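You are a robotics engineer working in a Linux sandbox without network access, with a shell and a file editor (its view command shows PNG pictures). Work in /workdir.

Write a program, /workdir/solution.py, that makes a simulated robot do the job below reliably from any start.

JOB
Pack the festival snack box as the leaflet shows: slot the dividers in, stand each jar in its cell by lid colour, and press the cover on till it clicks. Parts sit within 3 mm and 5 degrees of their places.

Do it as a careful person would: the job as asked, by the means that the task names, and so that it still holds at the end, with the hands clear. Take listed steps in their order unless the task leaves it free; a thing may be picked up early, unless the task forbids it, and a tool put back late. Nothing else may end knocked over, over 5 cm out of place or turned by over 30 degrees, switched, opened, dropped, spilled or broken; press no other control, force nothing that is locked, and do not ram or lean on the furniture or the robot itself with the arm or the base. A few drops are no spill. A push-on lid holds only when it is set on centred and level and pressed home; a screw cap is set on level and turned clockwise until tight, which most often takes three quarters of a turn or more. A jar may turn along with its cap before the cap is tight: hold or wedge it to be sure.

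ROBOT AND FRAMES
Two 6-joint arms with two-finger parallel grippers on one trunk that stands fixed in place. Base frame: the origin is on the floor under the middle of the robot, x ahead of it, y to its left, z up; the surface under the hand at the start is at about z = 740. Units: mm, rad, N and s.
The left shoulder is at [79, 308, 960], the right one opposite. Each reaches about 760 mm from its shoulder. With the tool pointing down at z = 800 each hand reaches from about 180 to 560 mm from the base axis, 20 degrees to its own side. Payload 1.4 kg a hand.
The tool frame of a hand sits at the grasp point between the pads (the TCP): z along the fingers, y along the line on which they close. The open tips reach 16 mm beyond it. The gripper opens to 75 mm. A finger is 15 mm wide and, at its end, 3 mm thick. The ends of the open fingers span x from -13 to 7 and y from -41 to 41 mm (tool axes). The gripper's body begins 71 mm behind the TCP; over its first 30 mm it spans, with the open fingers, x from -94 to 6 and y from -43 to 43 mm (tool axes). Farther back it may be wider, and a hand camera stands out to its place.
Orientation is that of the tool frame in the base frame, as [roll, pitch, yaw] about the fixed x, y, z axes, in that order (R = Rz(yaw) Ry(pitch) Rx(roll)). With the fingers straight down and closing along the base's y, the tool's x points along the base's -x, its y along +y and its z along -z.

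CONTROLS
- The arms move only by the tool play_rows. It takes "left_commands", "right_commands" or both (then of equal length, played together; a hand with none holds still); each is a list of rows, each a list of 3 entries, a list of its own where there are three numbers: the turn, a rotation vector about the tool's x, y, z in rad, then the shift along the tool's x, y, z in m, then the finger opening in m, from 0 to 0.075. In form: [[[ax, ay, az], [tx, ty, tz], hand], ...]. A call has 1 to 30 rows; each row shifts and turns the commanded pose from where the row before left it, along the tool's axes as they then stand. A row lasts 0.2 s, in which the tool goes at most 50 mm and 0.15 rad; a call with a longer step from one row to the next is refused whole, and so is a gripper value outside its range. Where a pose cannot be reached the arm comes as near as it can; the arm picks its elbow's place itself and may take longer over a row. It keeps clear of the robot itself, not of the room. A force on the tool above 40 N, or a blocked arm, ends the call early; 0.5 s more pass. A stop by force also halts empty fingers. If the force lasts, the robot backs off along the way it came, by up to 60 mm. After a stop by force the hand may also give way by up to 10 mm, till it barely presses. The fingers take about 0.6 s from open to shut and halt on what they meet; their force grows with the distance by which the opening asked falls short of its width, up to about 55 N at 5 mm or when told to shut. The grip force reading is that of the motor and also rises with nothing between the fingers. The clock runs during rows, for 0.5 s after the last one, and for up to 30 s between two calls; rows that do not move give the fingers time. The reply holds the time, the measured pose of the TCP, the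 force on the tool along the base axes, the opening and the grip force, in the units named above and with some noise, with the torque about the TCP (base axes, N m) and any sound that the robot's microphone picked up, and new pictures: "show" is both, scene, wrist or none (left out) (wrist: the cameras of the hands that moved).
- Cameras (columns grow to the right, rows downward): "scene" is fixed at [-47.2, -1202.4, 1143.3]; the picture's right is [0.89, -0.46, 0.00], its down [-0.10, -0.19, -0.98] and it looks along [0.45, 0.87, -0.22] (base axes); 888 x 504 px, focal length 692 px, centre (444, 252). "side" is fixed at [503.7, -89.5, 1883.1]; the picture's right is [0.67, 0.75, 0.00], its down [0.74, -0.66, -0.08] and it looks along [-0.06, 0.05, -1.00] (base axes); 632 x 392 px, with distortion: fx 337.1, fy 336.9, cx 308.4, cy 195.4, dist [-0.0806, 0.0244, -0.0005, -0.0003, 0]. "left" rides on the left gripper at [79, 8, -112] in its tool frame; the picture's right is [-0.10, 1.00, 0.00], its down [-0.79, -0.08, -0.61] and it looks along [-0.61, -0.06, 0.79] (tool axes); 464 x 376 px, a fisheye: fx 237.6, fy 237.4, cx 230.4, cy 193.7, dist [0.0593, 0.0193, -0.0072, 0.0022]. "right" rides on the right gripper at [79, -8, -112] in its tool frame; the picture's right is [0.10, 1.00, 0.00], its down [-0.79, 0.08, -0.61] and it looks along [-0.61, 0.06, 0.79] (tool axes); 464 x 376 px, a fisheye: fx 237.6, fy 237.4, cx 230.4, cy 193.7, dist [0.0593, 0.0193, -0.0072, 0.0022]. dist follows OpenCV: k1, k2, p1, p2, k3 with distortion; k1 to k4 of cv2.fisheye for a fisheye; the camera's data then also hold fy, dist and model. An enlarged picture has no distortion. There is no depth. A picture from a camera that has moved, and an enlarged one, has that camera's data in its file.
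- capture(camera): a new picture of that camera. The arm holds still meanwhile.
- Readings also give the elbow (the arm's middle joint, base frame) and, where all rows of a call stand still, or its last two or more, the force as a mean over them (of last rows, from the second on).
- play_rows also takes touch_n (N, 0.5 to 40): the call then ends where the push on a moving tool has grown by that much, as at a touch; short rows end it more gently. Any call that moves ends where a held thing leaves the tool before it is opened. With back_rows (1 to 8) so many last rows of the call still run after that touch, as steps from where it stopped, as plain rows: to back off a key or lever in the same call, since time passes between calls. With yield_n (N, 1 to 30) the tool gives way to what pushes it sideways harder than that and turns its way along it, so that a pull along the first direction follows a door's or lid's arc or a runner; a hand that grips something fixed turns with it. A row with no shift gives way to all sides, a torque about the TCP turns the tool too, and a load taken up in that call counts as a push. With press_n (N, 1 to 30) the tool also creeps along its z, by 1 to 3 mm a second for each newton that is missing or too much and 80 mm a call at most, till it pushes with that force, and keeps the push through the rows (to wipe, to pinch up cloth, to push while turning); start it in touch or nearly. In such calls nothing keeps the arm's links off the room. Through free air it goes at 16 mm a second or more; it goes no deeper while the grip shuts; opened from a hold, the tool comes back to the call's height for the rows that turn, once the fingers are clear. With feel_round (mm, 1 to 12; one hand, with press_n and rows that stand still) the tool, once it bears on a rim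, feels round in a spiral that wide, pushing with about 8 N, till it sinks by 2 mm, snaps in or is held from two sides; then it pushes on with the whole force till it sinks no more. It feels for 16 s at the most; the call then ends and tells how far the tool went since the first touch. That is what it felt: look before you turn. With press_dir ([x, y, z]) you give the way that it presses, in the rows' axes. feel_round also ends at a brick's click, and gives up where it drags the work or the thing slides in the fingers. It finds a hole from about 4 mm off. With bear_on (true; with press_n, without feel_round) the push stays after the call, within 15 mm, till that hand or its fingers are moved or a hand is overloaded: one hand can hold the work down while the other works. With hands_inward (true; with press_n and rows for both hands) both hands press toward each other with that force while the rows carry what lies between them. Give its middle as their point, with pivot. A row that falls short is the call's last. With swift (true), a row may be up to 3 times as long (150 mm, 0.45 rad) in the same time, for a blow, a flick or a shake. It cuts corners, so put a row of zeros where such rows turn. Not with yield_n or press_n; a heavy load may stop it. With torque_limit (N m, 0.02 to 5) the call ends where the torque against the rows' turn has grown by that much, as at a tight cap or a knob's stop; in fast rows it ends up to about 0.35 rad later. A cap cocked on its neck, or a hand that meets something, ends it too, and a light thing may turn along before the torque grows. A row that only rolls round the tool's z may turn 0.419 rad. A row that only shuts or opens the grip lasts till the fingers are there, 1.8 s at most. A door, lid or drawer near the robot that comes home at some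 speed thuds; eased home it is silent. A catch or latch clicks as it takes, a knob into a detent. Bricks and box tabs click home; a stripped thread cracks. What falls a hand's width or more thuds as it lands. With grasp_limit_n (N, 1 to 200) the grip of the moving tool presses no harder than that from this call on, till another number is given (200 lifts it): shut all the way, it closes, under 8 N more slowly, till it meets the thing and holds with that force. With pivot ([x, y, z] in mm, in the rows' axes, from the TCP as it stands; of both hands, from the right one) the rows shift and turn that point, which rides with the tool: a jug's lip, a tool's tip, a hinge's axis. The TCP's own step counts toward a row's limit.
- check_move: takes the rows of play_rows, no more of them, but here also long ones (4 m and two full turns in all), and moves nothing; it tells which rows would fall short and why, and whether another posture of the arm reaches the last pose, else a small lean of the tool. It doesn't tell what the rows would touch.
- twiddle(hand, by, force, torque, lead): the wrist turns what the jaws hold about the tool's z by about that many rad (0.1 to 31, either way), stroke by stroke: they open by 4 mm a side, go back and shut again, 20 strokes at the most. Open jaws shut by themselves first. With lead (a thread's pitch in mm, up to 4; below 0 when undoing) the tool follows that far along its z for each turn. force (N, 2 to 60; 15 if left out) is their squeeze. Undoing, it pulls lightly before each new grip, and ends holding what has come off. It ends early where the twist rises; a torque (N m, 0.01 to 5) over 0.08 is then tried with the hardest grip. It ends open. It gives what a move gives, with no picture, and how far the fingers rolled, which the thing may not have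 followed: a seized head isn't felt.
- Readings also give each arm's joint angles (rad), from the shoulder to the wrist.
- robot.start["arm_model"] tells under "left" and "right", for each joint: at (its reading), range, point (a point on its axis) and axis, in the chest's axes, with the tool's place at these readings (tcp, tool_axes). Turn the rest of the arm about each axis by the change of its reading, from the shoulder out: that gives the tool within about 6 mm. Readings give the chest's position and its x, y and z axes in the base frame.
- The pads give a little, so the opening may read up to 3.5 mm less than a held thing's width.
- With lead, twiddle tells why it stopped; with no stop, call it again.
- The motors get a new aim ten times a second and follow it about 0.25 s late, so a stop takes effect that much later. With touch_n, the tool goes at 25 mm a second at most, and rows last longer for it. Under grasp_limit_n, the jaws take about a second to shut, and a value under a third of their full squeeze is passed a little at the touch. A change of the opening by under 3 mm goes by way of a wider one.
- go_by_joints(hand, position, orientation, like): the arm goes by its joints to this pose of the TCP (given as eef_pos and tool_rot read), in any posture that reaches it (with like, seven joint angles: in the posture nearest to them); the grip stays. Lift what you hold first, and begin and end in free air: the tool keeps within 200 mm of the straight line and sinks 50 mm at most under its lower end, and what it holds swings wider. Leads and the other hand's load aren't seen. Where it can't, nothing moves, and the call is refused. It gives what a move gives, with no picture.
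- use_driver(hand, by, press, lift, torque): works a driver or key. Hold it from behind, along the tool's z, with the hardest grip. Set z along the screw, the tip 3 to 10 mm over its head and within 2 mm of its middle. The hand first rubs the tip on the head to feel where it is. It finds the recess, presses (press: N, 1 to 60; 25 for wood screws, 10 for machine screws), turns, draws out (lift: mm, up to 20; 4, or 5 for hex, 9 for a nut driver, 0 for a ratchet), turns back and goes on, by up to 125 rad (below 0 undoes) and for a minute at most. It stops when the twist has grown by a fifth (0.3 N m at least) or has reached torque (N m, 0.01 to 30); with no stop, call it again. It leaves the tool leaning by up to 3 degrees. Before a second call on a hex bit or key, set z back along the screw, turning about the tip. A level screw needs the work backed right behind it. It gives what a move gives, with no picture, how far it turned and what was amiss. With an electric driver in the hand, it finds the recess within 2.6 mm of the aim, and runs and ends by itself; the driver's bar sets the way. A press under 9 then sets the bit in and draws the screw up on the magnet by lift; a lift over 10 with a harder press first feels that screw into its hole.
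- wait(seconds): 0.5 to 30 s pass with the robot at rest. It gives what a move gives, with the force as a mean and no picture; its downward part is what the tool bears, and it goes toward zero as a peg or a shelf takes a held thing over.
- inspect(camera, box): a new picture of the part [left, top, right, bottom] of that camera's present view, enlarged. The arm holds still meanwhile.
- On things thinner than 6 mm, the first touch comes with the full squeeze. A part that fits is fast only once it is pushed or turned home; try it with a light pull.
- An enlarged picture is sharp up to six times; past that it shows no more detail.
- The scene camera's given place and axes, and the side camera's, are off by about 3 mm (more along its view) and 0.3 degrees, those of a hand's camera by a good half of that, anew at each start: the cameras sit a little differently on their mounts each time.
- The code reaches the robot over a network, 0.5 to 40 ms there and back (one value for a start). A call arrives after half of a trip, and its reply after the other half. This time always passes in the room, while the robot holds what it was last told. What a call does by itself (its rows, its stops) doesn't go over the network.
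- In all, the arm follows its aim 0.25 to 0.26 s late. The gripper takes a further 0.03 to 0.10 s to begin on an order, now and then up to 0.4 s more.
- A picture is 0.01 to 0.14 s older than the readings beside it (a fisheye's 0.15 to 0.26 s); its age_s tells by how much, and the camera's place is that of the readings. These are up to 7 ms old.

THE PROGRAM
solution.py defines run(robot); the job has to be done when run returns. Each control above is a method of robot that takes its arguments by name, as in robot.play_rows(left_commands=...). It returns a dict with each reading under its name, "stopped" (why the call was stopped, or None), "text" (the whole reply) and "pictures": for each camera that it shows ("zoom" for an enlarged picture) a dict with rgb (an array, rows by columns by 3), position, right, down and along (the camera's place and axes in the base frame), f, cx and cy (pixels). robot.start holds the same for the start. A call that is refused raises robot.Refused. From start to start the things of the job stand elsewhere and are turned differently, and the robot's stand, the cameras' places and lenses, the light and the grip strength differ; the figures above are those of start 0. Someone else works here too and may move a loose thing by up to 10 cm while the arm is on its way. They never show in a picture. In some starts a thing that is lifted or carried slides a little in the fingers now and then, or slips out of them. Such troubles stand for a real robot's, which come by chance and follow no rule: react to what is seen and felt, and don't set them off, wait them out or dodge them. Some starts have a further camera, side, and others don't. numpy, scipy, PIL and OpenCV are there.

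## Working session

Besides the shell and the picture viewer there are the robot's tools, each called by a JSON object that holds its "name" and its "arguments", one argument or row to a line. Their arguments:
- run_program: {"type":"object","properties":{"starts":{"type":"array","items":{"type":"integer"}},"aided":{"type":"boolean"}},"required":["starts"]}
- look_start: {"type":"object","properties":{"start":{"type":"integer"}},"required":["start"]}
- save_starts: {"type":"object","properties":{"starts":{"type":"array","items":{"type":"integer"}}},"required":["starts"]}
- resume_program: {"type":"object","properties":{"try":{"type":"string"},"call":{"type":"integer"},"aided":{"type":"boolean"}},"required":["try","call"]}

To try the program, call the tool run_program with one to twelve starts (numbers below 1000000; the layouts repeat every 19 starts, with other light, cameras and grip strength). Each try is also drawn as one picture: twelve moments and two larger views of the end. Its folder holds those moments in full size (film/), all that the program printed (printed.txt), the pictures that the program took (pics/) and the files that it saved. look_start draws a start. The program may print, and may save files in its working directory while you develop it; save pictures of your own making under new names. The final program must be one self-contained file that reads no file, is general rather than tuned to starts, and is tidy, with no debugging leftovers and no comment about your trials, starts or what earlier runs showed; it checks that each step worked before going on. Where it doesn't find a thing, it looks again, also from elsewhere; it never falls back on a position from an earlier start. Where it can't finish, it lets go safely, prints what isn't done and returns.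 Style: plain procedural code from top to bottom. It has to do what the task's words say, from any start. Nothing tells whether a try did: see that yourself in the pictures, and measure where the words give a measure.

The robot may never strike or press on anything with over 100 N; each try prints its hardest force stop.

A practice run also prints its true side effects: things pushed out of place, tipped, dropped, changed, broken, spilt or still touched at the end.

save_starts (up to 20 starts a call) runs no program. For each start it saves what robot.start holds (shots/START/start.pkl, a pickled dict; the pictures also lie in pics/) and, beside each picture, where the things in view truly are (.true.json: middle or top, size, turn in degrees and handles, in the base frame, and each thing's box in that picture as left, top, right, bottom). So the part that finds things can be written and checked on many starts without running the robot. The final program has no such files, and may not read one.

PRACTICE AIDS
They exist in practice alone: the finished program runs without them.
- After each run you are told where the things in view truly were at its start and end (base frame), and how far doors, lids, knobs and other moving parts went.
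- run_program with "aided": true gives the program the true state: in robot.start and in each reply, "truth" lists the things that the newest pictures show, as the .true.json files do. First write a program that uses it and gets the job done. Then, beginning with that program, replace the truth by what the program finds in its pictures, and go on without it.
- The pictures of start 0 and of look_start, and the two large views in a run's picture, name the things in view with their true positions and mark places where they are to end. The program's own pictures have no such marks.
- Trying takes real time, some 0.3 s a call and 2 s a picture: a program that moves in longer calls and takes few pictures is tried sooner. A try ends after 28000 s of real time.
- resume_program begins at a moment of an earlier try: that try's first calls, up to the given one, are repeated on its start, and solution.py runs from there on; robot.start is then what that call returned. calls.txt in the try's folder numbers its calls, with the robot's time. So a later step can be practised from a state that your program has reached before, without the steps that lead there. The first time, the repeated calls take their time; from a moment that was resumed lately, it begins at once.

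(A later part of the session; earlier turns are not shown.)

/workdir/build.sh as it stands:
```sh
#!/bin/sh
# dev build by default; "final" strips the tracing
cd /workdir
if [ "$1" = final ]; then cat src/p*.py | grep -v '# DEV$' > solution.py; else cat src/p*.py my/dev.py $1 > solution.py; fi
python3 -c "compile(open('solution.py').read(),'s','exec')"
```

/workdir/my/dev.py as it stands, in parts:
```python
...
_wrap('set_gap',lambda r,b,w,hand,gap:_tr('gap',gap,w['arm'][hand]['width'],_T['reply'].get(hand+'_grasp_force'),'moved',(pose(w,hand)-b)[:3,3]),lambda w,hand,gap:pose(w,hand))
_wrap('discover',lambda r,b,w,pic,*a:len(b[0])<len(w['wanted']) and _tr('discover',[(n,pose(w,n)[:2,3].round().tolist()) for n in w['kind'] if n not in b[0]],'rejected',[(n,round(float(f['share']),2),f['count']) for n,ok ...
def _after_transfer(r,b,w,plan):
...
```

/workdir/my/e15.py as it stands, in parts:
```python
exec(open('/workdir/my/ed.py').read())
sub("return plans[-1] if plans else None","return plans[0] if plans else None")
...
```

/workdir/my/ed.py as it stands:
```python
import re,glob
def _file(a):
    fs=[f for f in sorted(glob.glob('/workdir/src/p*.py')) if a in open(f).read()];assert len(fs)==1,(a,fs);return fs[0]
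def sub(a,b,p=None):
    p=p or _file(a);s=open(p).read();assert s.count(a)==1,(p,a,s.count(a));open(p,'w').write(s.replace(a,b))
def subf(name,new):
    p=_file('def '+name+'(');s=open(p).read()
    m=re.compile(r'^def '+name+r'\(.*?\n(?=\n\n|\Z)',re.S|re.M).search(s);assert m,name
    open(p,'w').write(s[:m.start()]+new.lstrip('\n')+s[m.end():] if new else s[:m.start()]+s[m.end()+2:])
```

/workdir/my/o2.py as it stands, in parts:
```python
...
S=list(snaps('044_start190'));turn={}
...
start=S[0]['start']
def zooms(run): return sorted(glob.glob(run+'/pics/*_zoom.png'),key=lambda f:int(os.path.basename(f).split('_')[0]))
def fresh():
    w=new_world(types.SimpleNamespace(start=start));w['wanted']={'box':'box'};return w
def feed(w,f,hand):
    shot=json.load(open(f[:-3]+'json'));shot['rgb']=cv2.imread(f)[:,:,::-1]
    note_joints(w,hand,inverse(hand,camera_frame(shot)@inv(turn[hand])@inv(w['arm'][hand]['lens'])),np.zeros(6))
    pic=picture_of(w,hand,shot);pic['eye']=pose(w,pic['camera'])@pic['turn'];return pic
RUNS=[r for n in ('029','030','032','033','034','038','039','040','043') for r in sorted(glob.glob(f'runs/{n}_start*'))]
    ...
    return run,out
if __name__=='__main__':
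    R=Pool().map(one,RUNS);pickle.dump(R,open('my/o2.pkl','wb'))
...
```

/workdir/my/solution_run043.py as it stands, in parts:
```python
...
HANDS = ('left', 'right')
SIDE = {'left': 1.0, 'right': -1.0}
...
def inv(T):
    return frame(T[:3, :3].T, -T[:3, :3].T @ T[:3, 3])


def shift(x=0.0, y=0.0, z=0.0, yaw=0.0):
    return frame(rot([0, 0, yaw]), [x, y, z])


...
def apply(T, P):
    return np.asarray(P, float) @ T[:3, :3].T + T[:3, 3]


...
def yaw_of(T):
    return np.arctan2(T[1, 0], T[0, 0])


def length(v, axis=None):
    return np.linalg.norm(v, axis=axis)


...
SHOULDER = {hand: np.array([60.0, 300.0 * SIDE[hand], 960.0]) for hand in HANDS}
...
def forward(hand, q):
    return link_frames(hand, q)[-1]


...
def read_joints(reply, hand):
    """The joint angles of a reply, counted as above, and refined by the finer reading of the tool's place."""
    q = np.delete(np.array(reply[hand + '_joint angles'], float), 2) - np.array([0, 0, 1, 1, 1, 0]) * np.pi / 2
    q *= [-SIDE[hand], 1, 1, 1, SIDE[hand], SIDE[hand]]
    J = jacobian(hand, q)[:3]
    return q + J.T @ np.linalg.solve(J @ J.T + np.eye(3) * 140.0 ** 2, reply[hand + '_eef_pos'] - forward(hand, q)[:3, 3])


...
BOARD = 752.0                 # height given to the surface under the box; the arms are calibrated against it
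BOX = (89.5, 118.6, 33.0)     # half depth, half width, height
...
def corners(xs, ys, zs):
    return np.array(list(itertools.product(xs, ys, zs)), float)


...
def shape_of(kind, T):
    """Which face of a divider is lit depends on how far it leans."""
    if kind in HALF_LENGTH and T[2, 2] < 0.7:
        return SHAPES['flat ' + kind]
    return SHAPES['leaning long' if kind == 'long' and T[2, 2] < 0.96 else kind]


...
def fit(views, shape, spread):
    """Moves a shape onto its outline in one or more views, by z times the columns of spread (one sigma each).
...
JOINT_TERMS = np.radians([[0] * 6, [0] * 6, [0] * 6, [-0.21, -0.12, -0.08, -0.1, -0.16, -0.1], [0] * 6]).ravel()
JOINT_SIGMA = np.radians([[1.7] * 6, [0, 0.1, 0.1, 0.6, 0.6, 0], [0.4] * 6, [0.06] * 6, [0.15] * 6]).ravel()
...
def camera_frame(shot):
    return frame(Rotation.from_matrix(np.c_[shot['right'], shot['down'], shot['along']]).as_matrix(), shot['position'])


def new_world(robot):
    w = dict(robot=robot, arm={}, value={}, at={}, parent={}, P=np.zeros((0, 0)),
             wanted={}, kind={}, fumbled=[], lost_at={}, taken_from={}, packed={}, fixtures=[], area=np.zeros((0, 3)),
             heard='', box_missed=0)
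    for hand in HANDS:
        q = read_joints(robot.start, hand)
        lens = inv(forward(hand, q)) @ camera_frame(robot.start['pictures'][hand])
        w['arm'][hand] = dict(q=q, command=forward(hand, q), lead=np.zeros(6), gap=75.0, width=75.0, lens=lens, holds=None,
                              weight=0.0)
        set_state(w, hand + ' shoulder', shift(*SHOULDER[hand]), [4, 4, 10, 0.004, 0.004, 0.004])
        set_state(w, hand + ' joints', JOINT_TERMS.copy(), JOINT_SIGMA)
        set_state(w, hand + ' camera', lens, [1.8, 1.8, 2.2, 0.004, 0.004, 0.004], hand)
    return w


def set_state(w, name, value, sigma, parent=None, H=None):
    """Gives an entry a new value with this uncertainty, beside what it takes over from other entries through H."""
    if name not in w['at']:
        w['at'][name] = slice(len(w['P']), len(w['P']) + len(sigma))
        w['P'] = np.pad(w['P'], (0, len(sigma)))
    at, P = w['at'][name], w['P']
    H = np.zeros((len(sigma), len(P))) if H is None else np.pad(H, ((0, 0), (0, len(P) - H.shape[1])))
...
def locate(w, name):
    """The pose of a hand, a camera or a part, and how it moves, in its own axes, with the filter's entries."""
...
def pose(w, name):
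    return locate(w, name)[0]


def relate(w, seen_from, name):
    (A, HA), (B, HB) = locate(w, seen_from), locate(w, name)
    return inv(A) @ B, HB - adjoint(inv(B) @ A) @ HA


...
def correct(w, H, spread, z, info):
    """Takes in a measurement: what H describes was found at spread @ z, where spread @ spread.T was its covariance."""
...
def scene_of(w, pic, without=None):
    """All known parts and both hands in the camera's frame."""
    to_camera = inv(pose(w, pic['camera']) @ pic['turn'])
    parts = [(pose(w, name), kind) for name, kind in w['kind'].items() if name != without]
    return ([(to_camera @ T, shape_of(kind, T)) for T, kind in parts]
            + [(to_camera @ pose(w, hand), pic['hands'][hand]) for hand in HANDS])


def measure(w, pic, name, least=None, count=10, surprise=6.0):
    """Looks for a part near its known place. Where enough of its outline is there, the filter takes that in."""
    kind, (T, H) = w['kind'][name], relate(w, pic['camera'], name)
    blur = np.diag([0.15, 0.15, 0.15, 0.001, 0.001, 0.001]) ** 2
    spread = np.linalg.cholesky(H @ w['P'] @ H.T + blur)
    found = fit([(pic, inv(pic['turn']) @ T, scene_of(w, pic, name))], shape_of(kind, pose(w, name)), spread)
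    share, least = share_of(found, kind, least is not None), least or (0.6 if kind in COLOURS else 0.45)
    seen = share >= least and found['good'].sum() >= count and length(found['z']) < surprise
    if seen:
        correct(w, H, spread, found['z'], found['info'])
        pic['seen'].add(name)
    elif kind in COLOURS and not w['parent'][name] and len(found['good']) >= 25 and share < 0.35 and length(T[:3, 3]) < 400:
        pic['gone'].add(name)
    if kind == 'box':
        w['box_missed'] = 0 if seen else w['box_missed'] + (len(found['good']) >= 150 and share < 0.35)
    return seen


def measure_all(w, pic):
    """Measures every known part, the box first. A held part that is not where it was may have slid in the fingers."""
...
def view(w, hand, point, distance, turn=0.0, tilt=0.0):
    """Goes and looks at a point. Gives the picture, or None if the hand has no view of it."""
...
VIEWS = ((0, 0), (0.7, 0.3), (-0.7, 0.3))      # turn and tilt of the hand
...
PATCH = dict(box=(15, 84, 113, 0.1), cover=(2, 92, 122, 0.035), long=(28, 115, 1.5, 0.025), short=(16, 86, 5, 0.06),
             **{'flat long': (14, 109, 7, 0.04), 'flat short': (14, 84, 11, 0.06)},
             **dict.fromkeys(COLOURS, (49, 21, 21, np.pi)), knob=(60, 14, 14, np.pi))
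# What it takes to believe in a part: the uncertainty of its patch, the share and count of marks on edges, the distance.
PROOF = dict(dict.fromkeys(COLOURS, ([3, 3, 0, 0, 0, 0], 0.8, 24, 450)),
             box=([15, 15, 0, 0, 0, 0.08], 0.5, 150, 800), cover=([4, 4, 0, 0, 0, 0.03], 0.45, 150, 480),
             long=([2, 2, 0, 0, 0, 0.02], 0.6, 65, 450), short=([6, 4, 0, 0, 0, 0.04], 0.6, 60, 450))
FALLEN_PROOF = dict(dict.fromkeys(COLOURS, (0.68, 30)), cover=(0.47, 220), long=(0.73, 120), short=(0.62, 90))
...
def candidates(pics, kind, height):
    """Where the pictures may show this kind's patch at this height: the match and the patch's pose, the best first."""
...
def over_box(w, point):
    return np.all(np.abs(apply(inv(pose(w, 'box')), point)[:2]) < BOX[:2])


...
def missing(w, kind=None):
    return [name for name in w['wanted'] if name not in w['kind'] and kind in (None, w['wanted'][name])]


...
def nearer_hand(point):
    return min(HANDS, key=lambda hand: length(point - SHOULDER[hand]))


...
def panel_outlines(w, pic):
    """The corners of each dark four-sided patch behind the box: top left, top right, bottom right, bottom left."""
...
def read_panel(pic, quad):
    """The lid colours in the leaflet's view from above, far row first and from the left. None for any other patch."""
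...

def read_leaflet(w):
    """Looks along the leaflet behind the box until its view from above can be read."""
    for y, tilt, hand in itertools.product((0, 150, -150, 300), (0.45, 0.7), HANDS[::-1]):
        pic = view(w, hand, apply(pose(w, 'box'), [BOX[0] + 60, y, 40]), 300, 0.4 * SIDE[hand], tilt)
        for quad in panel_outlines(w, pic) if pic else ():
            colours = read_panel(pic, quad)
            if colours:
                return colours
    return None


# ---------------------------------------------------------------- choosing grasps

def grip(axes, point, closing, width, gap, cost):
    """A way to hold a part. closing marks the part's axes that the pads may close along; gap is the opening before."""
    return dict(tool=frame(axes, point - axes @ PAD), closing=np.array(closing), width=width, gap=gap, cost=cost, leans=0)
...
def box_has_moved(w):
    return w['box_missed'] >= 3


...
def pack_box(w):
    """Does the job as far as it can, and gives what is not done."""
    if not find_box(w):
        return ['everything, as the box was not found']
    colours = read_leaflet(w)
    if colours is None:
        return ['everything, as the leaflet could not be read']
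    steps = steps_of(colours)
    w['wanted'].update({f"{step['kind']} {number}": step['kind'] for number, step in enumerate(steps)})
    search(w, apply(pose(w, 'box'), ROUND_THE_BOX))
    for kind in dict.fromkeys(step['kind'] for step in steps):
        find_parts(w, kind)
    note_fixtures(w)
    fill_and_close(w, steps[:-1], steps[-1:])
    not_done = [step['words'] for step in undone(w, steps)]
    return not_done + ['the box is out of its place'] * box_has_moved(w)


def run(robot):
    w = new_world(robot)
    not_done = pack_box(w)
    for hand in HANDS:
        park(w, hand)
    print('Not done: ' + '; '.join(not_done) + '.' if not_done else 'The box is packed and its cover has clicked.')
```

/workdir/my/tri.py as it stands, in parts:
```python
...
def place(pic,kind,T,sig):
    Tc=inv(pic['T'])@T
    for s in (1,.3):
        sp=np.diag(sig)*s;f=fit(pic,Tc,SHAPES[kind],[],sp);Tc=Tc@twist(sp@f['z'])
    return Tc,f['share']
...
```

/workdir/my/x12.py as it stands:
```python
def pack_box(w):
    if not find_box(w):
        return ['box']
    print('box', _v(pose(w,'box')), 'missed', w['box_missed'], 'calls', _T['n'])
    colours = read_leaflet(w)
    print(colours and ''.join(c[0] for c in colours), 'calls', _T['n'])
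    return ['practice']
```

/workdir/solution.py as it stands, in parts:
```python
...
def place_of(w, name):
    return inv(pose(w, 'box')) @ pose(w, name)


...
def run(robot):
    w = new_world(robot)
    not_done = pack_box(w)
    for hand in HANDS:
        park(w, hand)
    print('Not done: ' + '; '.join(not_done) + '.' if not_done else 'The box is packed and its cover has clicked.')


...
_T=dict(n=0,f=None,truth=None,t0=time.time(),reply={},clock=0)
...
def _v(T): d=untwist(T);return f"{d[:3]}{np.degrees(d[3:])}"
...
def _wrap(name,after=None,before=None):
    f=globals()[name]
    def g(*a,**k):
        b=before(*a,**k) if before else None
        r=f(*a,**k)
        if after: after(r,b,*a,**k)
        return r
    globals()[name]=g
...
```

```bash
cd /workdir && cp -r src my/src_run043 && cat > /tmp/e.py <<'EOF'
exec(open('/workdir/my/ed.py').read())
subf('new_world','''
def new_world(robot):
    w = dict(robot=robot, arm={}, wanted={}, fumbled=[], lost_at={}, taken_from={}, packed={}, fixtures=[],
             area=np.zeros((0, 3)), heard='')
    for hand in HANDS:
        q = read_joints(robot.start, hand)
        lens = inv(forward(hand, q)) @ camera_frame(robot.start['pictures'][hand])
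        w['arm'][hand] = dict(q=q, command=forward(hand, q), lead=np.zeros(6), gap=75.0, width=75.0, lens=lens, holds=None,
                              weight=0.0)
    reset_filter(w)
    return w


def reset_filter(w):
    """No part is known, and the arms are not calibrated."""
    w.update(value={}, at={}, parent={}, P=np.zeros((0, 0)), kind={}, box_missed=0)
    for hand in HANDS:
        set_state(w, hand + ' shoulder', shift(*SHOULDER[hand]), [4, 4, 10, 0.004, 0.004, 0.004])
        set_state(w, hand + ' joints', JOINT_TERMS.copy(), JOINT_SIGMA)
        set_state(w, hand + ' camera', w['arm'][hand]['lens'], [1.8, 1.8, 2.2, 0.004, 0.004, 0.004], hand)
''')
sub('''def measure(w, pic, name, least=None, count=10, surprise=6.0):
    """Looks for a part near its known place. Where enough of its outline is there, the filter takes that in."""
    kind, (T, H) = w['kind'][name], relate(w, pic['camera'], name)
    blur = np.diag([0.15, 0.15, 0.15, 0.001, 0.001, 0.001]) ** 2
    spread = np.linalg.cholesky(H @ w['P'] @ H.T + blur)
    found = fit([(pic, inv(pic['turn']) @ T, scene_of(w, pic, name))], shape_of(kind, pose(w, name)), spread)
''','''def fit_part(w, pic, name):
    """Fits a part's outline near its known place. Also gives how that place hangs on the filter, and its uncertainty."""
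    T, H = relate(w, pic['camera'], name)
    blur = np.diag([0.15, 0.15, 0.15, 0.001, 0.001, 0.001]) ** 2
    spread = np.linalg.cholesky(H @ w['P'] @ H.T + blur)
    shape = shape_of(w['kind'][name], pose(w, name))
    return fit([(pic, inv(pic['turn']) @ T, scene_of(w, pic, name))], shape, spread), H, spread


def measure(w, pic, name, least=None, count=10, surprise=6.0):
    """Looks for a part near its known place. Where enough of its outline is there, the filter takes that in."""
    kind, (found, H, spread) = w['kind'][name], fit_part(w, pic, name)
''')
sub('''             box=([15, 15, 0, 0, 0, 0.08], 0.5, 150, 800), cover=([4, 4, 0, 0, 0, 0.03], 0.45, 150, 480),
             long=''','''             long=''')
sub('''0.8, 24, 450)),\n''','''0.8, 24, 450)), cover=([4, 4, 0, 0, 0, 0.03], 0.45, 150, 480),\n''')
subf('find_box','''
def sight_box(w, pic):
    """Takes the pose of the box that fits the picture best. Glare on its floor can make its patch seem turned."""
    def try_at(T):
        set_state(w, 'box', T, [15, 15, 0, 0, 0, 0.08])
        return fit_part(w, pic, 'box')[0]['good'].sum()

    guesses = [shift(*patch[:2, 3], BOARD, (yaw_of(patch) + turn) % np.pi - np.pi / 2)
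               for _, patch in candidates([pic], 'box', PATCH['box'][0])[:4] for turn in (0, np.pi / 2)]
    if not guesses:
        return False
    w['kind']['box'] = 'box'
    try_at(max(guesses, key=try_at))
    return measure(w, pic, 'box', 0.58, 150)


def calibrate(w, hand):
    """Shows the box to a hand from three sides. False unless the pictures bear out its place."""
    shown = []
    for distance, turn, tilt in ((330, 0, 0.1), (230, 0.7 * SIDE[hand], 0), (230, -0.6 * SIDE[hand], 0)):
        if pic := view(w, hand, pose(w, 'box')[:3, 3], distance, turn, tilt):
            shown.append('box' in pic['seen'])
            if w['box_missed'] and not any(shown):
                return False
    return 2 * sum(shown) > len(shown)


def find_box(w):
    """Finds the box and calibrates both arms on it. From then on its place counts as exact, and all else is told from it."""
    points = corners((520, 380, 640), (80, -120, 280, -320), (BOARD,))
    for way, point in itertools.product(VIEWS, points):
        pic = view(w, nearer_hand(point), point, 450, *way)
        if pic and sight_box(w, pic) and all(calibrate(w, hand) for hand in HANDS):
            H = locate(w, 'box')[1]
            correct(w, H, np.linalg.cholesky(H @ w['P'] @ H.T + 1e-10 * np.eye(6)), np.zeros(6), 1e6 * np.eye(6))
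            return True
        reset_filter(w)
    return False
''')
sub('''    return not_done + ['the box is out of its place'] * box_has_moved(w)''','''    return not_done + ['the box is out of its place'] if box_has_moved(w) else not_done''')
EOF
python /tmp/e.py; grep -n "search(\|'box' in w\|VIEWS" src/*.py
cat > my/o3.py <<'EOF'
exec(open('/workdir/my/o2.py').read().split('def one')[0])
def one(run):
    w=fresh();w['wanted']={};fs=zooms(run);pic=feed(w,fs[0],'left');ok=sight_box(w,pic);d=pic['fits'][-1][2]
    out=f"{run[5:]} {bool(ok)} {d['share']:.2f} yaw {np.degrees(yaw_of(pose(w,'box'))):.0f} |"
    if not ok: return out
    for f in fs[1:7]:
        res=[]
        for hand in HANDS:
            v=copy.deepcopy(w);pic=feed(v,f,hand);q=v['arm'][hand]['q']
            T=forward(hand,q);head=np.arctan2(-T[0,1],T[1,1])-np.arctan2(*(pose(w,'box')[:3,3]-SHOULDER[hand])[1::-1])
            res.append(abs(head-np.array([0,.7,-.6])*SIDE[hand]))
        k=fs.index(f)-1;hand=HANDS[k//3]
        if res[k//3][k%3]>.2: out+=' order?';break
        pic=feed(w,f,hand);measure_all(w,pic);n,ok,d,_=pic['fits'][0]
        out+=f" {d['share']:.2f}{'' if ok else '!'}"+(f"/z{length(d['z']):.1f}" if length(d['z'])>3.5 else '')
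    return out
if __name__=='__main__':
    for l in Pool().map(one,RUNS): print(l)
EOF
time python my/o3.py
```

```text
src/p6_find.py:3:VIEWS = ((0, 0), (0.7, 0.3), (-0.7, 0.3))      # turn and tilt of the hand
src/p6_find.py:172:    return shift(z=BOARD + FLOOR * ('box' in w['kind'] and over_box(w, middle)) - lowest(kind, T)) @ T
src/p6_find.py:215:def search(w, points, kind=None, distance=330.0, views=VIEWS[:1]):
src/p6_find.py:252:    for way, point in itertools.product(VIEWS, points):
src/p6_find.py:267:        pics = [pic for way in VIEWS if missing(w, kind) and (pic := view(w, nearer_hand(point), point, 290, *way))]
src/p8_steps.py:353:    search(w, apply(pose(w, 'box'), ROUND_THE_BOX))
029_start38 True 0.82 yaw -0 | 0.71 0.75 0.81 0.75 0.64 0.65
029_start39 True 0.66 yaw -2 | 0.65 0.73 0.80 0.58 0.66 0.69/z4.1
029_start41 True 0.73 yaw -2 | 0.72 0.71 0.71 0.79 0.71 0.69
029_start42 True 0.71 yaw 0 | 0.63 0.64 0.70 0.84 0.74 0.74
029_start49 True 0.86 yaw 2 | 0.71 0.80 0.84 0.77 0.74 0.71
029_start56 True 0.80 yaw 2 | 0.74 0.84 0.84 0.66 0.73 0.71
030_start59 True 0.85 yaw 4 | 0.82/z4.9 0.87 0.92 0.74 0.76 0.74
030_start62 True 0.76 yaw -1 | 0.76 0.76 0.82 0.60 order?
030_start63 True 0.83 yaw 3 | 0.82 0.87 0.89 0.67 0.66 0.64
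030_start64 True 0.62 yaw -1 | 0.64/z5.3 0.72/z3.8 0.65 0.63 order?
030_start65 True 0.79 yaw 0 | 0.74 0.71 0.75 0.69 0.68 0.70
030_start66 True 0.84 yaw 2 | order?
030_start67 True 0.74 yaw 1 | 0.75 0.77 0.73 0.71 0.70 0.78
030_start69 True 0.85 yaw 2 | 0.75 0.78 0.83 0.85 0.84 0.78
030_start70 True 0.84 yaw -1 | order?
030_start72 True 0.86 yaw 1 | 0.80 0.81 0.87 0.78 0.78 0.74
030_start73 True 0.75 yaw 2 | 0.72 0.74 0.80 0.65 0.77 0.73
030_start74 True 0.80 yaw 0 | 0.76 0.82 0.84 0.64 0.69 0.67
032_start100 True 0.78 yaw -1 | 0.78 0.81 0.84 0.61 order?
032_start101 True 0.78 yaw 3 | 0.78 0.82 0.85 0.72 0.73 0.72
032_start102 True 0.75 yaw 3 | order?
032_start103 True 0.75 yaw 0 | 0.71 0.74 0.72 0.68 0.65 0.61
032_start104 True 0.85 yaw 3 | 0.79 0.73 0.77 0.75 0.71 0.69
032_start105 True 0.74 yaw 1 | 0.78 0.83 0.77 0.68 0.71 0.70
032_start106 True 0.72 yaw 3 | 0.63 0.54 0.58 0.70 0.62 0.60
032_start95 True 0.83 yaw 3 | 0.77 0.76 0.87 0.70 0.67 0.61
032_start96 True 0.79 yaw -0 | 0.82 0.87 0.82 0.73 0.73 0.76
032_start97 True 0.90 yaw 5 | 0.91/z3.6 0.88 0.94 0.82 0.83 0.78
032_start98 True 0.85 yaw -1 | 0.81 0.89 0.83 0.75 0.75 0.74
032_start99 True 0.85 yaw -0 | 0.83 0.90 0.84 0.84 0.72 0.69
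033_start107 True 0.68 yaw 2 | 0.63 0.64 0.69 0.71 0.72 0.65
033_start108 True 0.82 yaw -1 | order?
033_start109 True 0.86 yaw -0 | 0.82 0.82 0.86 0.92 0.88 0.80
033_start110 True 0.82 yaw 1 | 0.77 0.76 0.83 0.78 0.74 0.73
033_start111 True 0.71 yaw 2 | 0.74 0.70 0.78 0.75 0.74 0.68
033_start112 True 0.81 yaw 1 | 0.76 0.81 0.86 0.61 0.70 0.66
033_start113 True 0.74 yaw -1 | 0.75 0.82 0.74 0.74 0.73 0.80
033_start114 True 0.88 yaw 4 | 0.80 0.80 0.89 0.71 0.74 0.73
033_start115 True 0.73 yaw -1 | 0.76 0.78 0.75 0.64 0.77 0.78
033_start117 True 0.75 yaw -2 | 0.69 0.68 0.66 0.78 0.83 0.70
033_start119 True 0.71 yaw -1 | 0.72 0.77 0.78 0.73 order?
033_start121 True 0.73 yaw -1 | 0.74 0.78 0.75 0.61 order?
034_start122 True 0.86 yaw 0 | 0.80 0.83 0.79 0.74 0.71 0.69
034_start123 True 0.74 yaw 3 | 0.75 0.70 0.71 0.71 0.63 0.62
034_start124 True 0.72 yaw 0 | 0.73 0.73 0.69 0.68 0.69 0.74
034_start125 True 0.79 yaw 1 | 0.63/z3.6 0.72 0.76 0.64 0.70 0.72
034_start126 True 0.80 yaw 2 | 0.75 0.76 0.78 0.68 0.73 0.69
034_start127 True 0.75 yaw 1 | 0.73 0.68 0.70 0.79 0.79 0.81
034_start128 True 0.81 yaw -0 | 0.74 0.71 0.78 0.78 0.64 0.59
034_start129 True 0.84 yaw 1 | 0.76 0.73 0.84 0.72 0.71 0.62
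034_start130 True 0.85 yaw 2 | 0.82 0.87 0.88 0.70 0.76 0.69
034_start133 True 0.83 yaw -1 | 0.79 0.81 0.85 0.82 0.78 0.73
034_start138 True 0.74 yaw -1 | 0.76 0.80 0.82 0.66 order?
034_start157 True 0.77 yaw -0 | 0.80 0.88 0.84 0.71 order?
038_start131 True 0.85 yaw 1 | 0.80 0.89 0.86 0.67 0.72 0.63
038_start132 True 0.63 yaw 2 | 0.62 0.56 0.61 0.77 0.80 0.79
038_start134 True 0.78 yaw -1 | 0.77 0.81 0.82 0.69 0.80 0.78
038_start135 True 0.84 yaw 4 | 0.84/z4.3 0.82 0.90 0.69 0.72 0.64
038_start136 True 0.76 yaw -2 | 0.68 0.73 0.75 0.79 0.67 0.58
038_start137 True 0.79 yaw 0 | 0.72 0.75 0.77 0.73 0.67 0.64
038_start139 True 0.83 yaw 3 | 0.80 0.83 0.83 0.70 0.75 0.63
038_start140 True 0.74 yaw -0 | 0.73 0.74 0.77 0.75 order?
038_start141 True 0.89 yaw 0 | 0.80 0.86 0.84 0.83 0.78 0.77
038_start143 True 0.76 yaw 1 | 0.79 0.79 0.69 0.71 0.76 0.80
038_start144 True 0.85 yaw 2 | 0.75 0.79 0.84 0.79 0.74 0.70
038_start149 True 0.80 yaw 2 | 0.76 0.82 0.85 0.71 0.83 0.73
039_start158 True 0.79 yaw 4 | 0.71 0.79 0.83 0.66 0.69 0.66
039_start159 True 0.59 yaw -2 | order?
039_start160 True 0.87 yaw 0 | 0.79 0.81 0.80 0.72 0.71 0.64
039_start161 True 0.81 yaw 3 | 0.77/z3.9 0.66 0.70 0.87 0.83 0.70
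039_start162 True 0.75 yaw 0 | 0.83 0.81 0.76 0.68 0.75 0.75
039_start163 True 0.73 yaw 3 | 0.61 0.48/z3.8 0.60 0.66 0.67 0.59
039_start164 True 0.87 yaw 2 | 0.81 0.86 0.82 0.72 0.71 0.61
039_start165 True 0.80 yaw 0 | 0.77 0.73 0.75 0.75 0.78 0.80
039_start166 True 0.87 yaw -0 | 0.81 0.88 0.83 0.82 0.74 0.75
039_start167 True 0.72 yaw 1 | 0.67 0.70 0.69 0.65 0.64 0.65
039_start168 True 0.84 yaw 2 | 0.79 0.81 0.86 0.69 0.80 0.66
039_start169 True 0.84 yaw 1 | 0.81 0.88 0.84 0.71 0.68 0.66
040_start170 True 0.79 yaw -1 | 0.75 0.81 0.86 0.71 0.79 0.80
040_start171 True 0.78 yaw -0 | 0.74 0.73 0.82 0.69 0.64 0.59
040_start172 True 0.78 yaw -2 | 0.81 0.82 0.84 0.75 0.78 0.77
040_start173 True 0.91 yaw 4 | 0.88/z3.9 0.90 0.94 0.74 0.71 0.71
040_start174 True 0.72 yaw -1 | 0.58 0.62 0.61 0.72 0.65 0.55
040_start175 True 0.78 yaw 0 | 0.73 0.73 0.77 0.69 0.64 0.61
040_start176 True 0.77 yaw -1 | 0.78 0.87 0.82 0.72 order?
040_start177 True 0.76 yaw 3 | 0.75 0.82 0.82 0.66 0.67 0.61
040_start178 True 0.73 yaw -0 | 0.67 0.75 0.72 0.73 order?
040_start179 True 0.69 yaw 0 | 0.65 0.61 0.66 0.68 0.63 0.65
040_start180 True 0.82 yaw 3 | 0.78/z3.7 0.72 0.71 0.79 0.77 0.77
040_start181 True 0.71 yaw 2 | 0.80 0.78 0.72 0.77 0.72 0.78
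043_start182 True 0.72 yaw 3 | 0.61 0.64 0.69 0.79 0.76 0.70
043_start183 True 0.75 yaw 2 | 0.73 0.70 0.77 0.69 0.67 0.60
043_start184 True 0.85 yaw -1 | order?
043_start185 True 0.80 yaw -1 | 0.70 0.72 0.77 0.87 0.78 0.74
043_start186 True 0.82 yaw 1 | 0.77 0.81 0.78 0.79 0.75 0.75
043_start187 True 0.80 yaw 2 | 0.76 0.78 0.83 0.72 0.81 0.72
043_start188 True 0.86 yaw 0 | 0.77 0.85 0.84 0.81 0.86 0.79
043_start189 True 0.81 yaw 1 | 0.84 0.90 0.85 0.80 0.87 0.89
043_start190 True 0.85 yaw -2 | 0.83 order?
043_start191 True 0.68 yaw -1 | 0.69 0.75 0.81 0.76 order?
043_start192 True 0.84 yaw 5 | 0.80 0.76 0.90 0.75 0.75 0.75
043_start193 True 0.76 yaw -2 | 0.72 0.77 0.73 0.80 0.70 0.73
real	4m3.349s
user	7m32.577s
sys	0m3.125s
```

```bash
cd /workdir && cat > /tmp/e.py <<'EOF'
exec(open('/workdir/my/ed.py').read())
subf('search','''
def search(w, points):
    """Looks at these points until no part is missing."""
    for point in points:
        if missing(w):
            view(w, nearer_hand(point), point, 330)
''')
sub("FLOOR * ('box' in w['kind'] and over_box(w, middle))","FLOOR * over_box(w, middle)")
sub("""w['wanted'].update({f"{step['kind']} {number}": step['kind'] for number, step in enumerate(steps)})""","""w['wanted'] = {f"{step['kind']} {number}": step['kind'] for number, step in enumerate(steps)}""")
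EOF
python /tmp/e.py; sed -i "s/len(b\[0\])<len(w\['wanted'\]) and/len(b[0])<=len(w['wanted']) and w['wanted'] and/" my/dev.py
cat > /tmp/s.py <<'EOF'
import re,glob,numpy as np
rows=[]
for run in [r for n in ('029','030','033','034','038') for r in sorted(glob.glob(f'/workdir/runs/{n}_start*'))]:
    L=open(run+'/trace.txt').read().splitlines();ph='start';S={}
    nl=0
    for l in L:
        if '==== PACK' in l: ph='cover' if 'cover' in l else 'div' if ('long' in l or 'short' in l) else 'jar'
        if 'LEAFLET' in l: leaf=nl
        if ' look ' in l:
            nl+=1
            m=re.search(r'box(!?):([\d.]+)/(\d+)',l)
            if m and m[1]: S.setdefault(ph,[]).append(f'{m[2]}/{m[3]}')
    big={k:[x for x in v if int(x.split('/')[1])>=150] for k,v in S.items()}
    big={k:v for k,v in big.items() if v}
    print(run.split('/')[-1],'leaflet at look',leaf,big or '')
EOF
python /tmp/s.py | cut -c1-260
cat > my/o4.py <<'EOF'
exec(open('/workdir/my/o2.py').read().split('def one')[0])
def one(run):
    w=fresh();w['wanted']={};set_state(w,'box',shift(520,80,BOARD),[1]*6);out=[]
    for f in zooms(run)[:24]:
        pic=feed(w,f,'right')
        for quad in panel_outlines(w,pic):
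            if c:=read_panel(pic,quad): out.append((f,''.join(x[0] for x in c),int(cv2.contourArea(quad))));break
    return out
if __name__=='__main__':
    R=sum(Pool().map(one,RUNS),[]);print(len(R),'readings; wrong:');[print(r) for r in R if r[1]!='bygrgrrgrgyb']
EOF
time python my/o4.py
```

```text
029_start38 leaflet at look 8 
029_start39 leaflet at look 8 
029_start41 leaflet at look 8 
029_start42 leaflet at look 8 {'cover': ['0.38/172']}
029_start49 leaflet at look 8 
029_start56 leaflet at look 8 {'cover': ['0.42/157']}
030_start59 leaflet at look 8 
030_start62 leaflet at look 7 {'jar': ['0.23/163']}
030_start63 leaflet at look 8 
030_start64 leaflet at look 7 {'cover': ['0.29/158', '0.39/150']}
030_start65 leaflet at look 8 {'cover': ['0.35/168']}
030_start66 leaflet at look 9 {'start': ['0.50/373'], 'cover': ['0.31/171']}
030_start67 leaflet at look 8 {'cover': ['0.43/199']}
030_start69 leaflet at look 8 {'cover': ['0.33/162']}
030_start70 leaflet at look 10 {'start': ['0.46/357', '0.40/252'], 'cover': ['0.45/185', '0.25/163', '0.38/213']}
030_start72 leaflet at look 8 
030_start73 leaflet at look 9 
030_start74 leaflet at look 8 
033_start107 leaflet at look 8 
033_start108 leaflet at look 9 {'start': ['0.44/355'], 'div': ['0.71/320'], 'cover': ['0.38/253']}
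033_start109 leaflet at look 8 
033_start110 leaflet at look 8 
033_start111 leaflet at look 9 
033_start112 leaflet at look 8 
033_start113 leaflet at look 8 {'cover': ['0.40/167']}
033_start114 leaflet at look 8 {'div': ['0.37/283']}
033_start115 leaflet at look 8 
033_start117 leaflet at look 8 {'cover': ['0.42/170', '0.32/158', '0.36/151']}
033_start119 leaflet at look 7 
033_start121 leaflet at look 7 
034_start122 leaflet at look 8 {'cover': ['0.40/159']}
034_start123 leaflet at look 8 {'cover': ['0.42/193']}
034_start124 leaflet at look 8 {'cover': ['0.33/176']}
034_start125 leaflet at look 8 
034_start126 leaflet at look 8 {'cover': ['0.42/190', '0.44/193']}
034_start127 leaflet at look 8 {'cover': ['0.41/187']}
034_start128 leaflet at look 8 {'cover': ['0.41/182']}
034_start129 leaflet at look 8 
034_start130 leaflet at look 9 
034_start133 leaflet at look 8 
034_start138 leaflet at look 7 
034_start157 leaflet at look 7 
038_start131 leaflet at look 8 
038_start132 leaflet at look 9 
038_start134 leaflet at look 8 {'cover': ['0.38/172', '0.42/171', '0.34/161']}
038_start135 leaflet at look 8 
038_start136 leaflet at look 8 {'cover': ['0.36/157']}
038_start137 leaflet at look 8 {'cover': ['0.40/163']}
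038_start139 leaflet at look 8 {'cover': ['0.44/156']}
038_start140 leaflet at look 7 
038_start141 leaflet at look 8 {'cover': ['0.37/177']}
038_start143 leaflet at look 8 
038_start144 leaflet at look 8 {'cover': ['0.35/156']}
038_start149 leaflet at look 9 
439 readings; wrong:
('runs/033_start110/pics/034_zoom.png', 'ygyrrryggyyb', 1691)
real	1m9.138s
user	2m3.080s
sys	0m3.900s
```

```bash
cd /workdir && cat > /tmp/e.py <<'EOF'
exec(open('/workdir/my/ed.py').read())
subf('read_leaflet','''
def read_leaflet(w):
    """Looks along the leaflet behind the box until its view from above has read alike in two pictures."""
    readings = []
    for y, tilt, hand in itertools.product((0, 150, -150, 300), (0.45, 0.7), HANDS[::-1]):
        pic = view(w, hand, apply(pose(w, 'box'), [BOX[0] + 60, y, 40]), 300, 0.4 * SIDE[hand], tilt)
        for quad in panel_outlines(w, pic) if pic else ():
            colours = read_panel(pic, quad)
            if colours in readings:
                return colours
            if colours:
                readings.append(colours)
                break
    return readings[0] if len(readings) == 1 else None
''')
sub('''        w['box_missed'] = 0 if seen else w['box_missed'] + (len(found['good']) >= 150 and share < 0.35)
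''','''        in_plain_view = len(found['good']) >= 150 and all(w['wanted'][taken] != 'cover' for taken in w['taken_from'])
        w['box_missed'] = 0 if seen else w['box_missed'] + int(in_plain_view and share < 0.35)
''')
EOF
python /tmp/e.py; cat my/fake.py | head -70; ./build.sh final; diff my/solution_run043.py solution.py
```

```text
# a smoke test with a robot that follows its commands and shows one fixed picture
import os;os.makedirs('/tmp/f',exist_ok=True);os.chdir('/tmp/f')
exec(open('/workdir/solution.py').read())
class R:
    Refused=KeyError
    def __init__(s):
        s.start=pickle.load(open('/workdir/shots/12/start.pkl','rb'));s.T={h:forward(h,read_joints(s.start,h)) for h in HANDS}
        s.pic=[m for m in pickle.load(open('/workdir/runs/004_start12/log.pkl','rb')) if m['kind']=='pic' and m['cam']=='right']
    def play_rows(s,**k):
        r=dict(stopped=None,text='')
        for h in HANDS:
            for a,t,g in k.get(h+'_commands',[]):
                assert length(a)<=.15 and length(t)<=.05;s.T[h]=s.T[h]@frame(rot(a),np.array(t)*1000);r[h+'_width']=g*1000
            q=inverse(h,s.T[h])*[-SIDE[h],1,1,1,SIDE[h],SIDE[h]]+np.array([0,0,1,1,1,0])*np.pi/2
            r.update({h+'_joint angles':np.insert(q,2,0),h+'_eef_pos':s.T[h][:3,3],h+'_force':[0,0,0]})
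        return r
    def inspect(s,camera,box): return dict(text='',pictures=dict(zoom=s.pic[1]['pic']))
r=R();w=new_world(_Robot(r));print(find_box(w),pose(w,'box')[:3,3]);w["wanted"]={k:k for k in SHAPES};discover(w,look(w,"right"))
473,475c473,474
<     w = dict(robot=robot, arm={}, value={}, at={}, parent={}, P=np.zeros((0, 0)),
<              wanted={}, kind={}, fumbled=[], lost_at={}, taken_from={}, packed={}, fixtures=[], area=np.zeros((0, 3)),
<              heard='', box_missed=0)
---
>     w = dict(robot=robot, arm={}, wanted={}, fumbled=[], lost_at={}, taken_from={}, packed={}, fixtures=[],
>              area=np.zeros((0, 3)), heard='')
480a480,487
>     reset_filter(w)
>     return w
> 
> 
> def reset_filter(w):
>     """No part is known, and the arms are not calibrated."""
>     w.update(value={}, at={}, parent={}, P=np.zeros((0, 0)), kind={}, box_missed=0)
>     for hand in HANDS:
483,484c490
<         set_state(w, hand + ' camera', lens, [1.8, 1.8, 2.2, 0.004, 0.004, 0.004], hand)
<     return w
---
>         set_state(w, hand + ' camera', w['arm'][hand]['lens'], [1.8, 1.8, 2.2, 0.004, 0.004, 0.004], hand)
586,588c592,594
< def measure(w, pic, name, least=None, count=10, surprise=6.0):
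<     """Looks for a part near its known place. Where enough of its outline is there, the filter takes that in."""
<     kind, (T, H) = w['kind'][name], relate(w, pic['camera'], name)
---
> def fit_part(w, pic, name):
>     """Fits a part's outline near its known place. Also gives how that place hangs on the filter, and its uncertainty."""
>     T, H = relate(w, pic['camera'], name)
591c597,603
<     found = fit([(pic, inv(pic['turn']) @ T, scene_of(w, pic, name))], shape_of(kind, pose(w, name)), spread)
---
>     shape = shape_of(w['kind'][name], pose(w, name))
>     return fit([(pic, inv(pic['turn']) @ T, scene_of(w, pic, name))], shape, spread), H, spread
> 
> 
> def measure(w, pic, name, least=None, count=10, surprise=6.0):
>     """Looks for a part near its known place. Where enough of its outline is there, the filter takes that in."""
>     kind, (found, H, spread) = w['kind'][name], fit_part(w, pic, name)
600c612,613
<         w['box_missed'] = 0 if seen else w['box_missed'] + (len(found['good']) >= 150 and share < 0.35)
---
>         in_plain_view = len(found['good']) >= 150 and all(w['wanted'][taken] != 'cover' for taken in w['taken_from'])
>         w['box_missed'] = 0 if seen else w['box_missed'] + int(in_plain_view and share < 0.35)
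929,930c942
< PROOF = dict(dict.fromkeys(COLOURS, ([3, 3, 0, 0, 0, 0], 0.8, 24, 450)),
<              box=([15, 15, 0, 0, 0, 0.08], 0.5, 150, 800), cover=([4, 4, 0, 0, 0, 0.03], 0.45, 150, 480),
---
> PROOF = dict(dict.fromkeys(COLOURS, ([3, 3, 0, 0, 0, 0], 0.8, 24, 450)), cover=([4, 4, 0, 0, 0, 0.03], 0.45, 150, 480),
1088c1100
<     return shift(z=BOARD + FLOOR * ('box' in w['kind'] and over_box(w, middle)) - lowest(kind, T)) @ T
---
>     return shift(z=BOARD + FLOOR * over_box(w, middle) - lowest(kind, T)) @ T
1129,1134c1141,1171
< def search(w, points, kind=None, distance=330.0, views=VIEWS[:1]):
<     """Looks at these points until no part of this kind is missing."""
<     for (turn, tilt), point in itertools.product(views, points):
<         if missing(w, kind):
<             view(w, nearer_hand(point), point, distance, turn, tilt)
<     return not missing(w, kind)
---
> def search(w, points):
>     """Looks at these points until no part is missing."""
>     for point in points:
>         if missing(w):
>             view(w, nearer_hand(point), point, 330)
> 
> 
> def sight_box(w, pic):
>     """Takes the pose of the box that fits the picture best. Glare on its floor can make its patch seem turned."""
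>     def try_at(T):
>         set_state(w, 'box', T, [15, 15, 0, 0, 0, 0.08])
>         return fit_part(w, pic, 'box')[0]['good'].sum()
> 
>     guesses = [shift(*patch[:2, 3], BOARD, (yaw_of(patch) + turn) % np.pi - np.pi / 2)
>                for _, patch in candidates([pic], 'box', PATCH['box'][0])[:4] for turn in (0, np.pi / 2)]
>     if not guesses:
>         return False
>     w['kind']['box'] = 'box'
>     try_at(max(guesses, key=try_at))
>     return measure(w, pic, 'box', 0.58, 150)
> 
> 
> def calibrate(w, hand):
>     """Shows the box to a hand from three sides. False unless the pictures bear out its place."""
>     shown = []
>     for distance, turn, tilt in ((330, 0, 0.1), (230, 0.7 * SIDE[hand], 0), (230, -0.6 * SIDE[hand], 0)):
>         if pic := view(w, hand, pose(w, 'box')[:3, 3], distance, turn, tilt):
>             shown.append('box' in pic['seen'])
>             if w['box_missed'] and not any(shown):
>                 return False
>     return 2 * sum(shown) > len(shown)
1139,1147c1176,1184
<     w['wanted'] = {'box': 'box'}
<     if not search(w, [np.array([x, y, BOARD]) for x in (520, 380, 640) for y in (80, -120, 280, -320)], 'box', 450, VIEWS):
<         return False
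<     for hand in HANDS:
<         for distance, turn, tilt in ((330, 0, 0.1), (230, 0.7 * SIDE[hand], 0), (230, -0.6 * SIDE[hand], 0)):
<             view(w, hand, pose(w, 'box')[:3, 3], distance, turn, tilt)
<     H = locate(w, 'box')[1]
<     correct(w, H, np.linalg.cholesky(H @ w['P'] @ H.T + 1e-10 * np.eye(6)), np.zeros(6), 1e6 * np.eye(6))
<     return True
---
>     points = corners((520, 380, 640), (80, -120, 280, -320), (BOARD,))
>     for way, point in itertools.product(VIEWS, points):
>         pic = view(w, nearer_hand(point), point, 450, *way)
>         if pic and sight_box(w, pic) and all(calibrate(w, hand) for hand in HANDS):
>             H = locate(w, 'box')[1]
>             correct(w, H, np.linalg.cholesky(H @ w['P'] @ H.T + 1e-10 * np.eye(6)), np.zeros(6), 1e6 * np.eye(6))
>             return True
>         reset_filter(w)
>     return False
1205c1242,1243
<     """Looks along the leaflet behind the box until its view from above can be read."""
---
>     """Looks along the leaflet behind the box until its view from above has read alike in two pictures."""
>     readings = []
1210c1248
<             if colours:
---
>             if colours in readings:
1212c1250,1253
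<     return None
---
>             if colours:
>                 readings.append(colours)
>                 break
>     return readings[0] if len(readings) == 1 else None
1736c1777
<     w['wanted'].update({f"{step['kind']} {number}": step['kind'] for number, step in enumerate(steps)})
---
>     w['wanted'] = {f"{step['kind']} {number}": step['kind'] for number, step in enumerate(steps)}
1743c1784
<     return not_done + ['the box is out of its place'] * box_has_moved(w)
---
>     return not_done + ['the box is out of its place'] if box_has_moved(w) else not_done
```

```bash
cd /workdir && cat > /tmp/e.py <<'EOF'
exec(open('/workdir/my/ed.py').read())
sub("return 2 * sum(shown) > len(shown)","return 2 * sum(shown) >= len(shown)")
EOF
python /tmp/e.py; cat > my/x12.py <<'EOF'

_sight=sight_box
def sight_box(w,pic):
    ok=_sight(w,pic)
    if ok and not _T.get('spoilt'):
        _T['spoilt']=1;w['value']['box']=w['value']['box']@shift(29,-29,0,np.pi/2)
    return ok
_wrap('reset_filter',lambda *a:_T.update(resets=_T.get('resets',-1)+1))
_wrap('read_leaflet',lambda r,b,w:print('box',_v(pose(w,'box')),'resets',_T['resets'],r and ''.join(c[0] for c in r),'calls',b,_T['n']),lambda w:_T['n'])
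def fill_and_close(w,a,b):
    tr=np.array([t['centre'] for t in w['robot'].start['truth'] if 'centre' in t])-_T['origin']
    P=np.array([place_of(w,n)[:2,3] for n in w['kind']])
    print('missing',missing(w),'worst',round(length(tr[:,None,:2]-P,2).min(1).max(),1),'cover','cover 17' in w['kind'] and _v(place_of(w,'cover 17')),_T['n'])
    for k,s in enumerate(a+b): w['packed'][k]=s
EOF
./build.sh my/x12.py; sed -i "s/'The box is packed and its cover has clicked.'/'(start phase only)'/" solution.py
```

```text
(no output)
```

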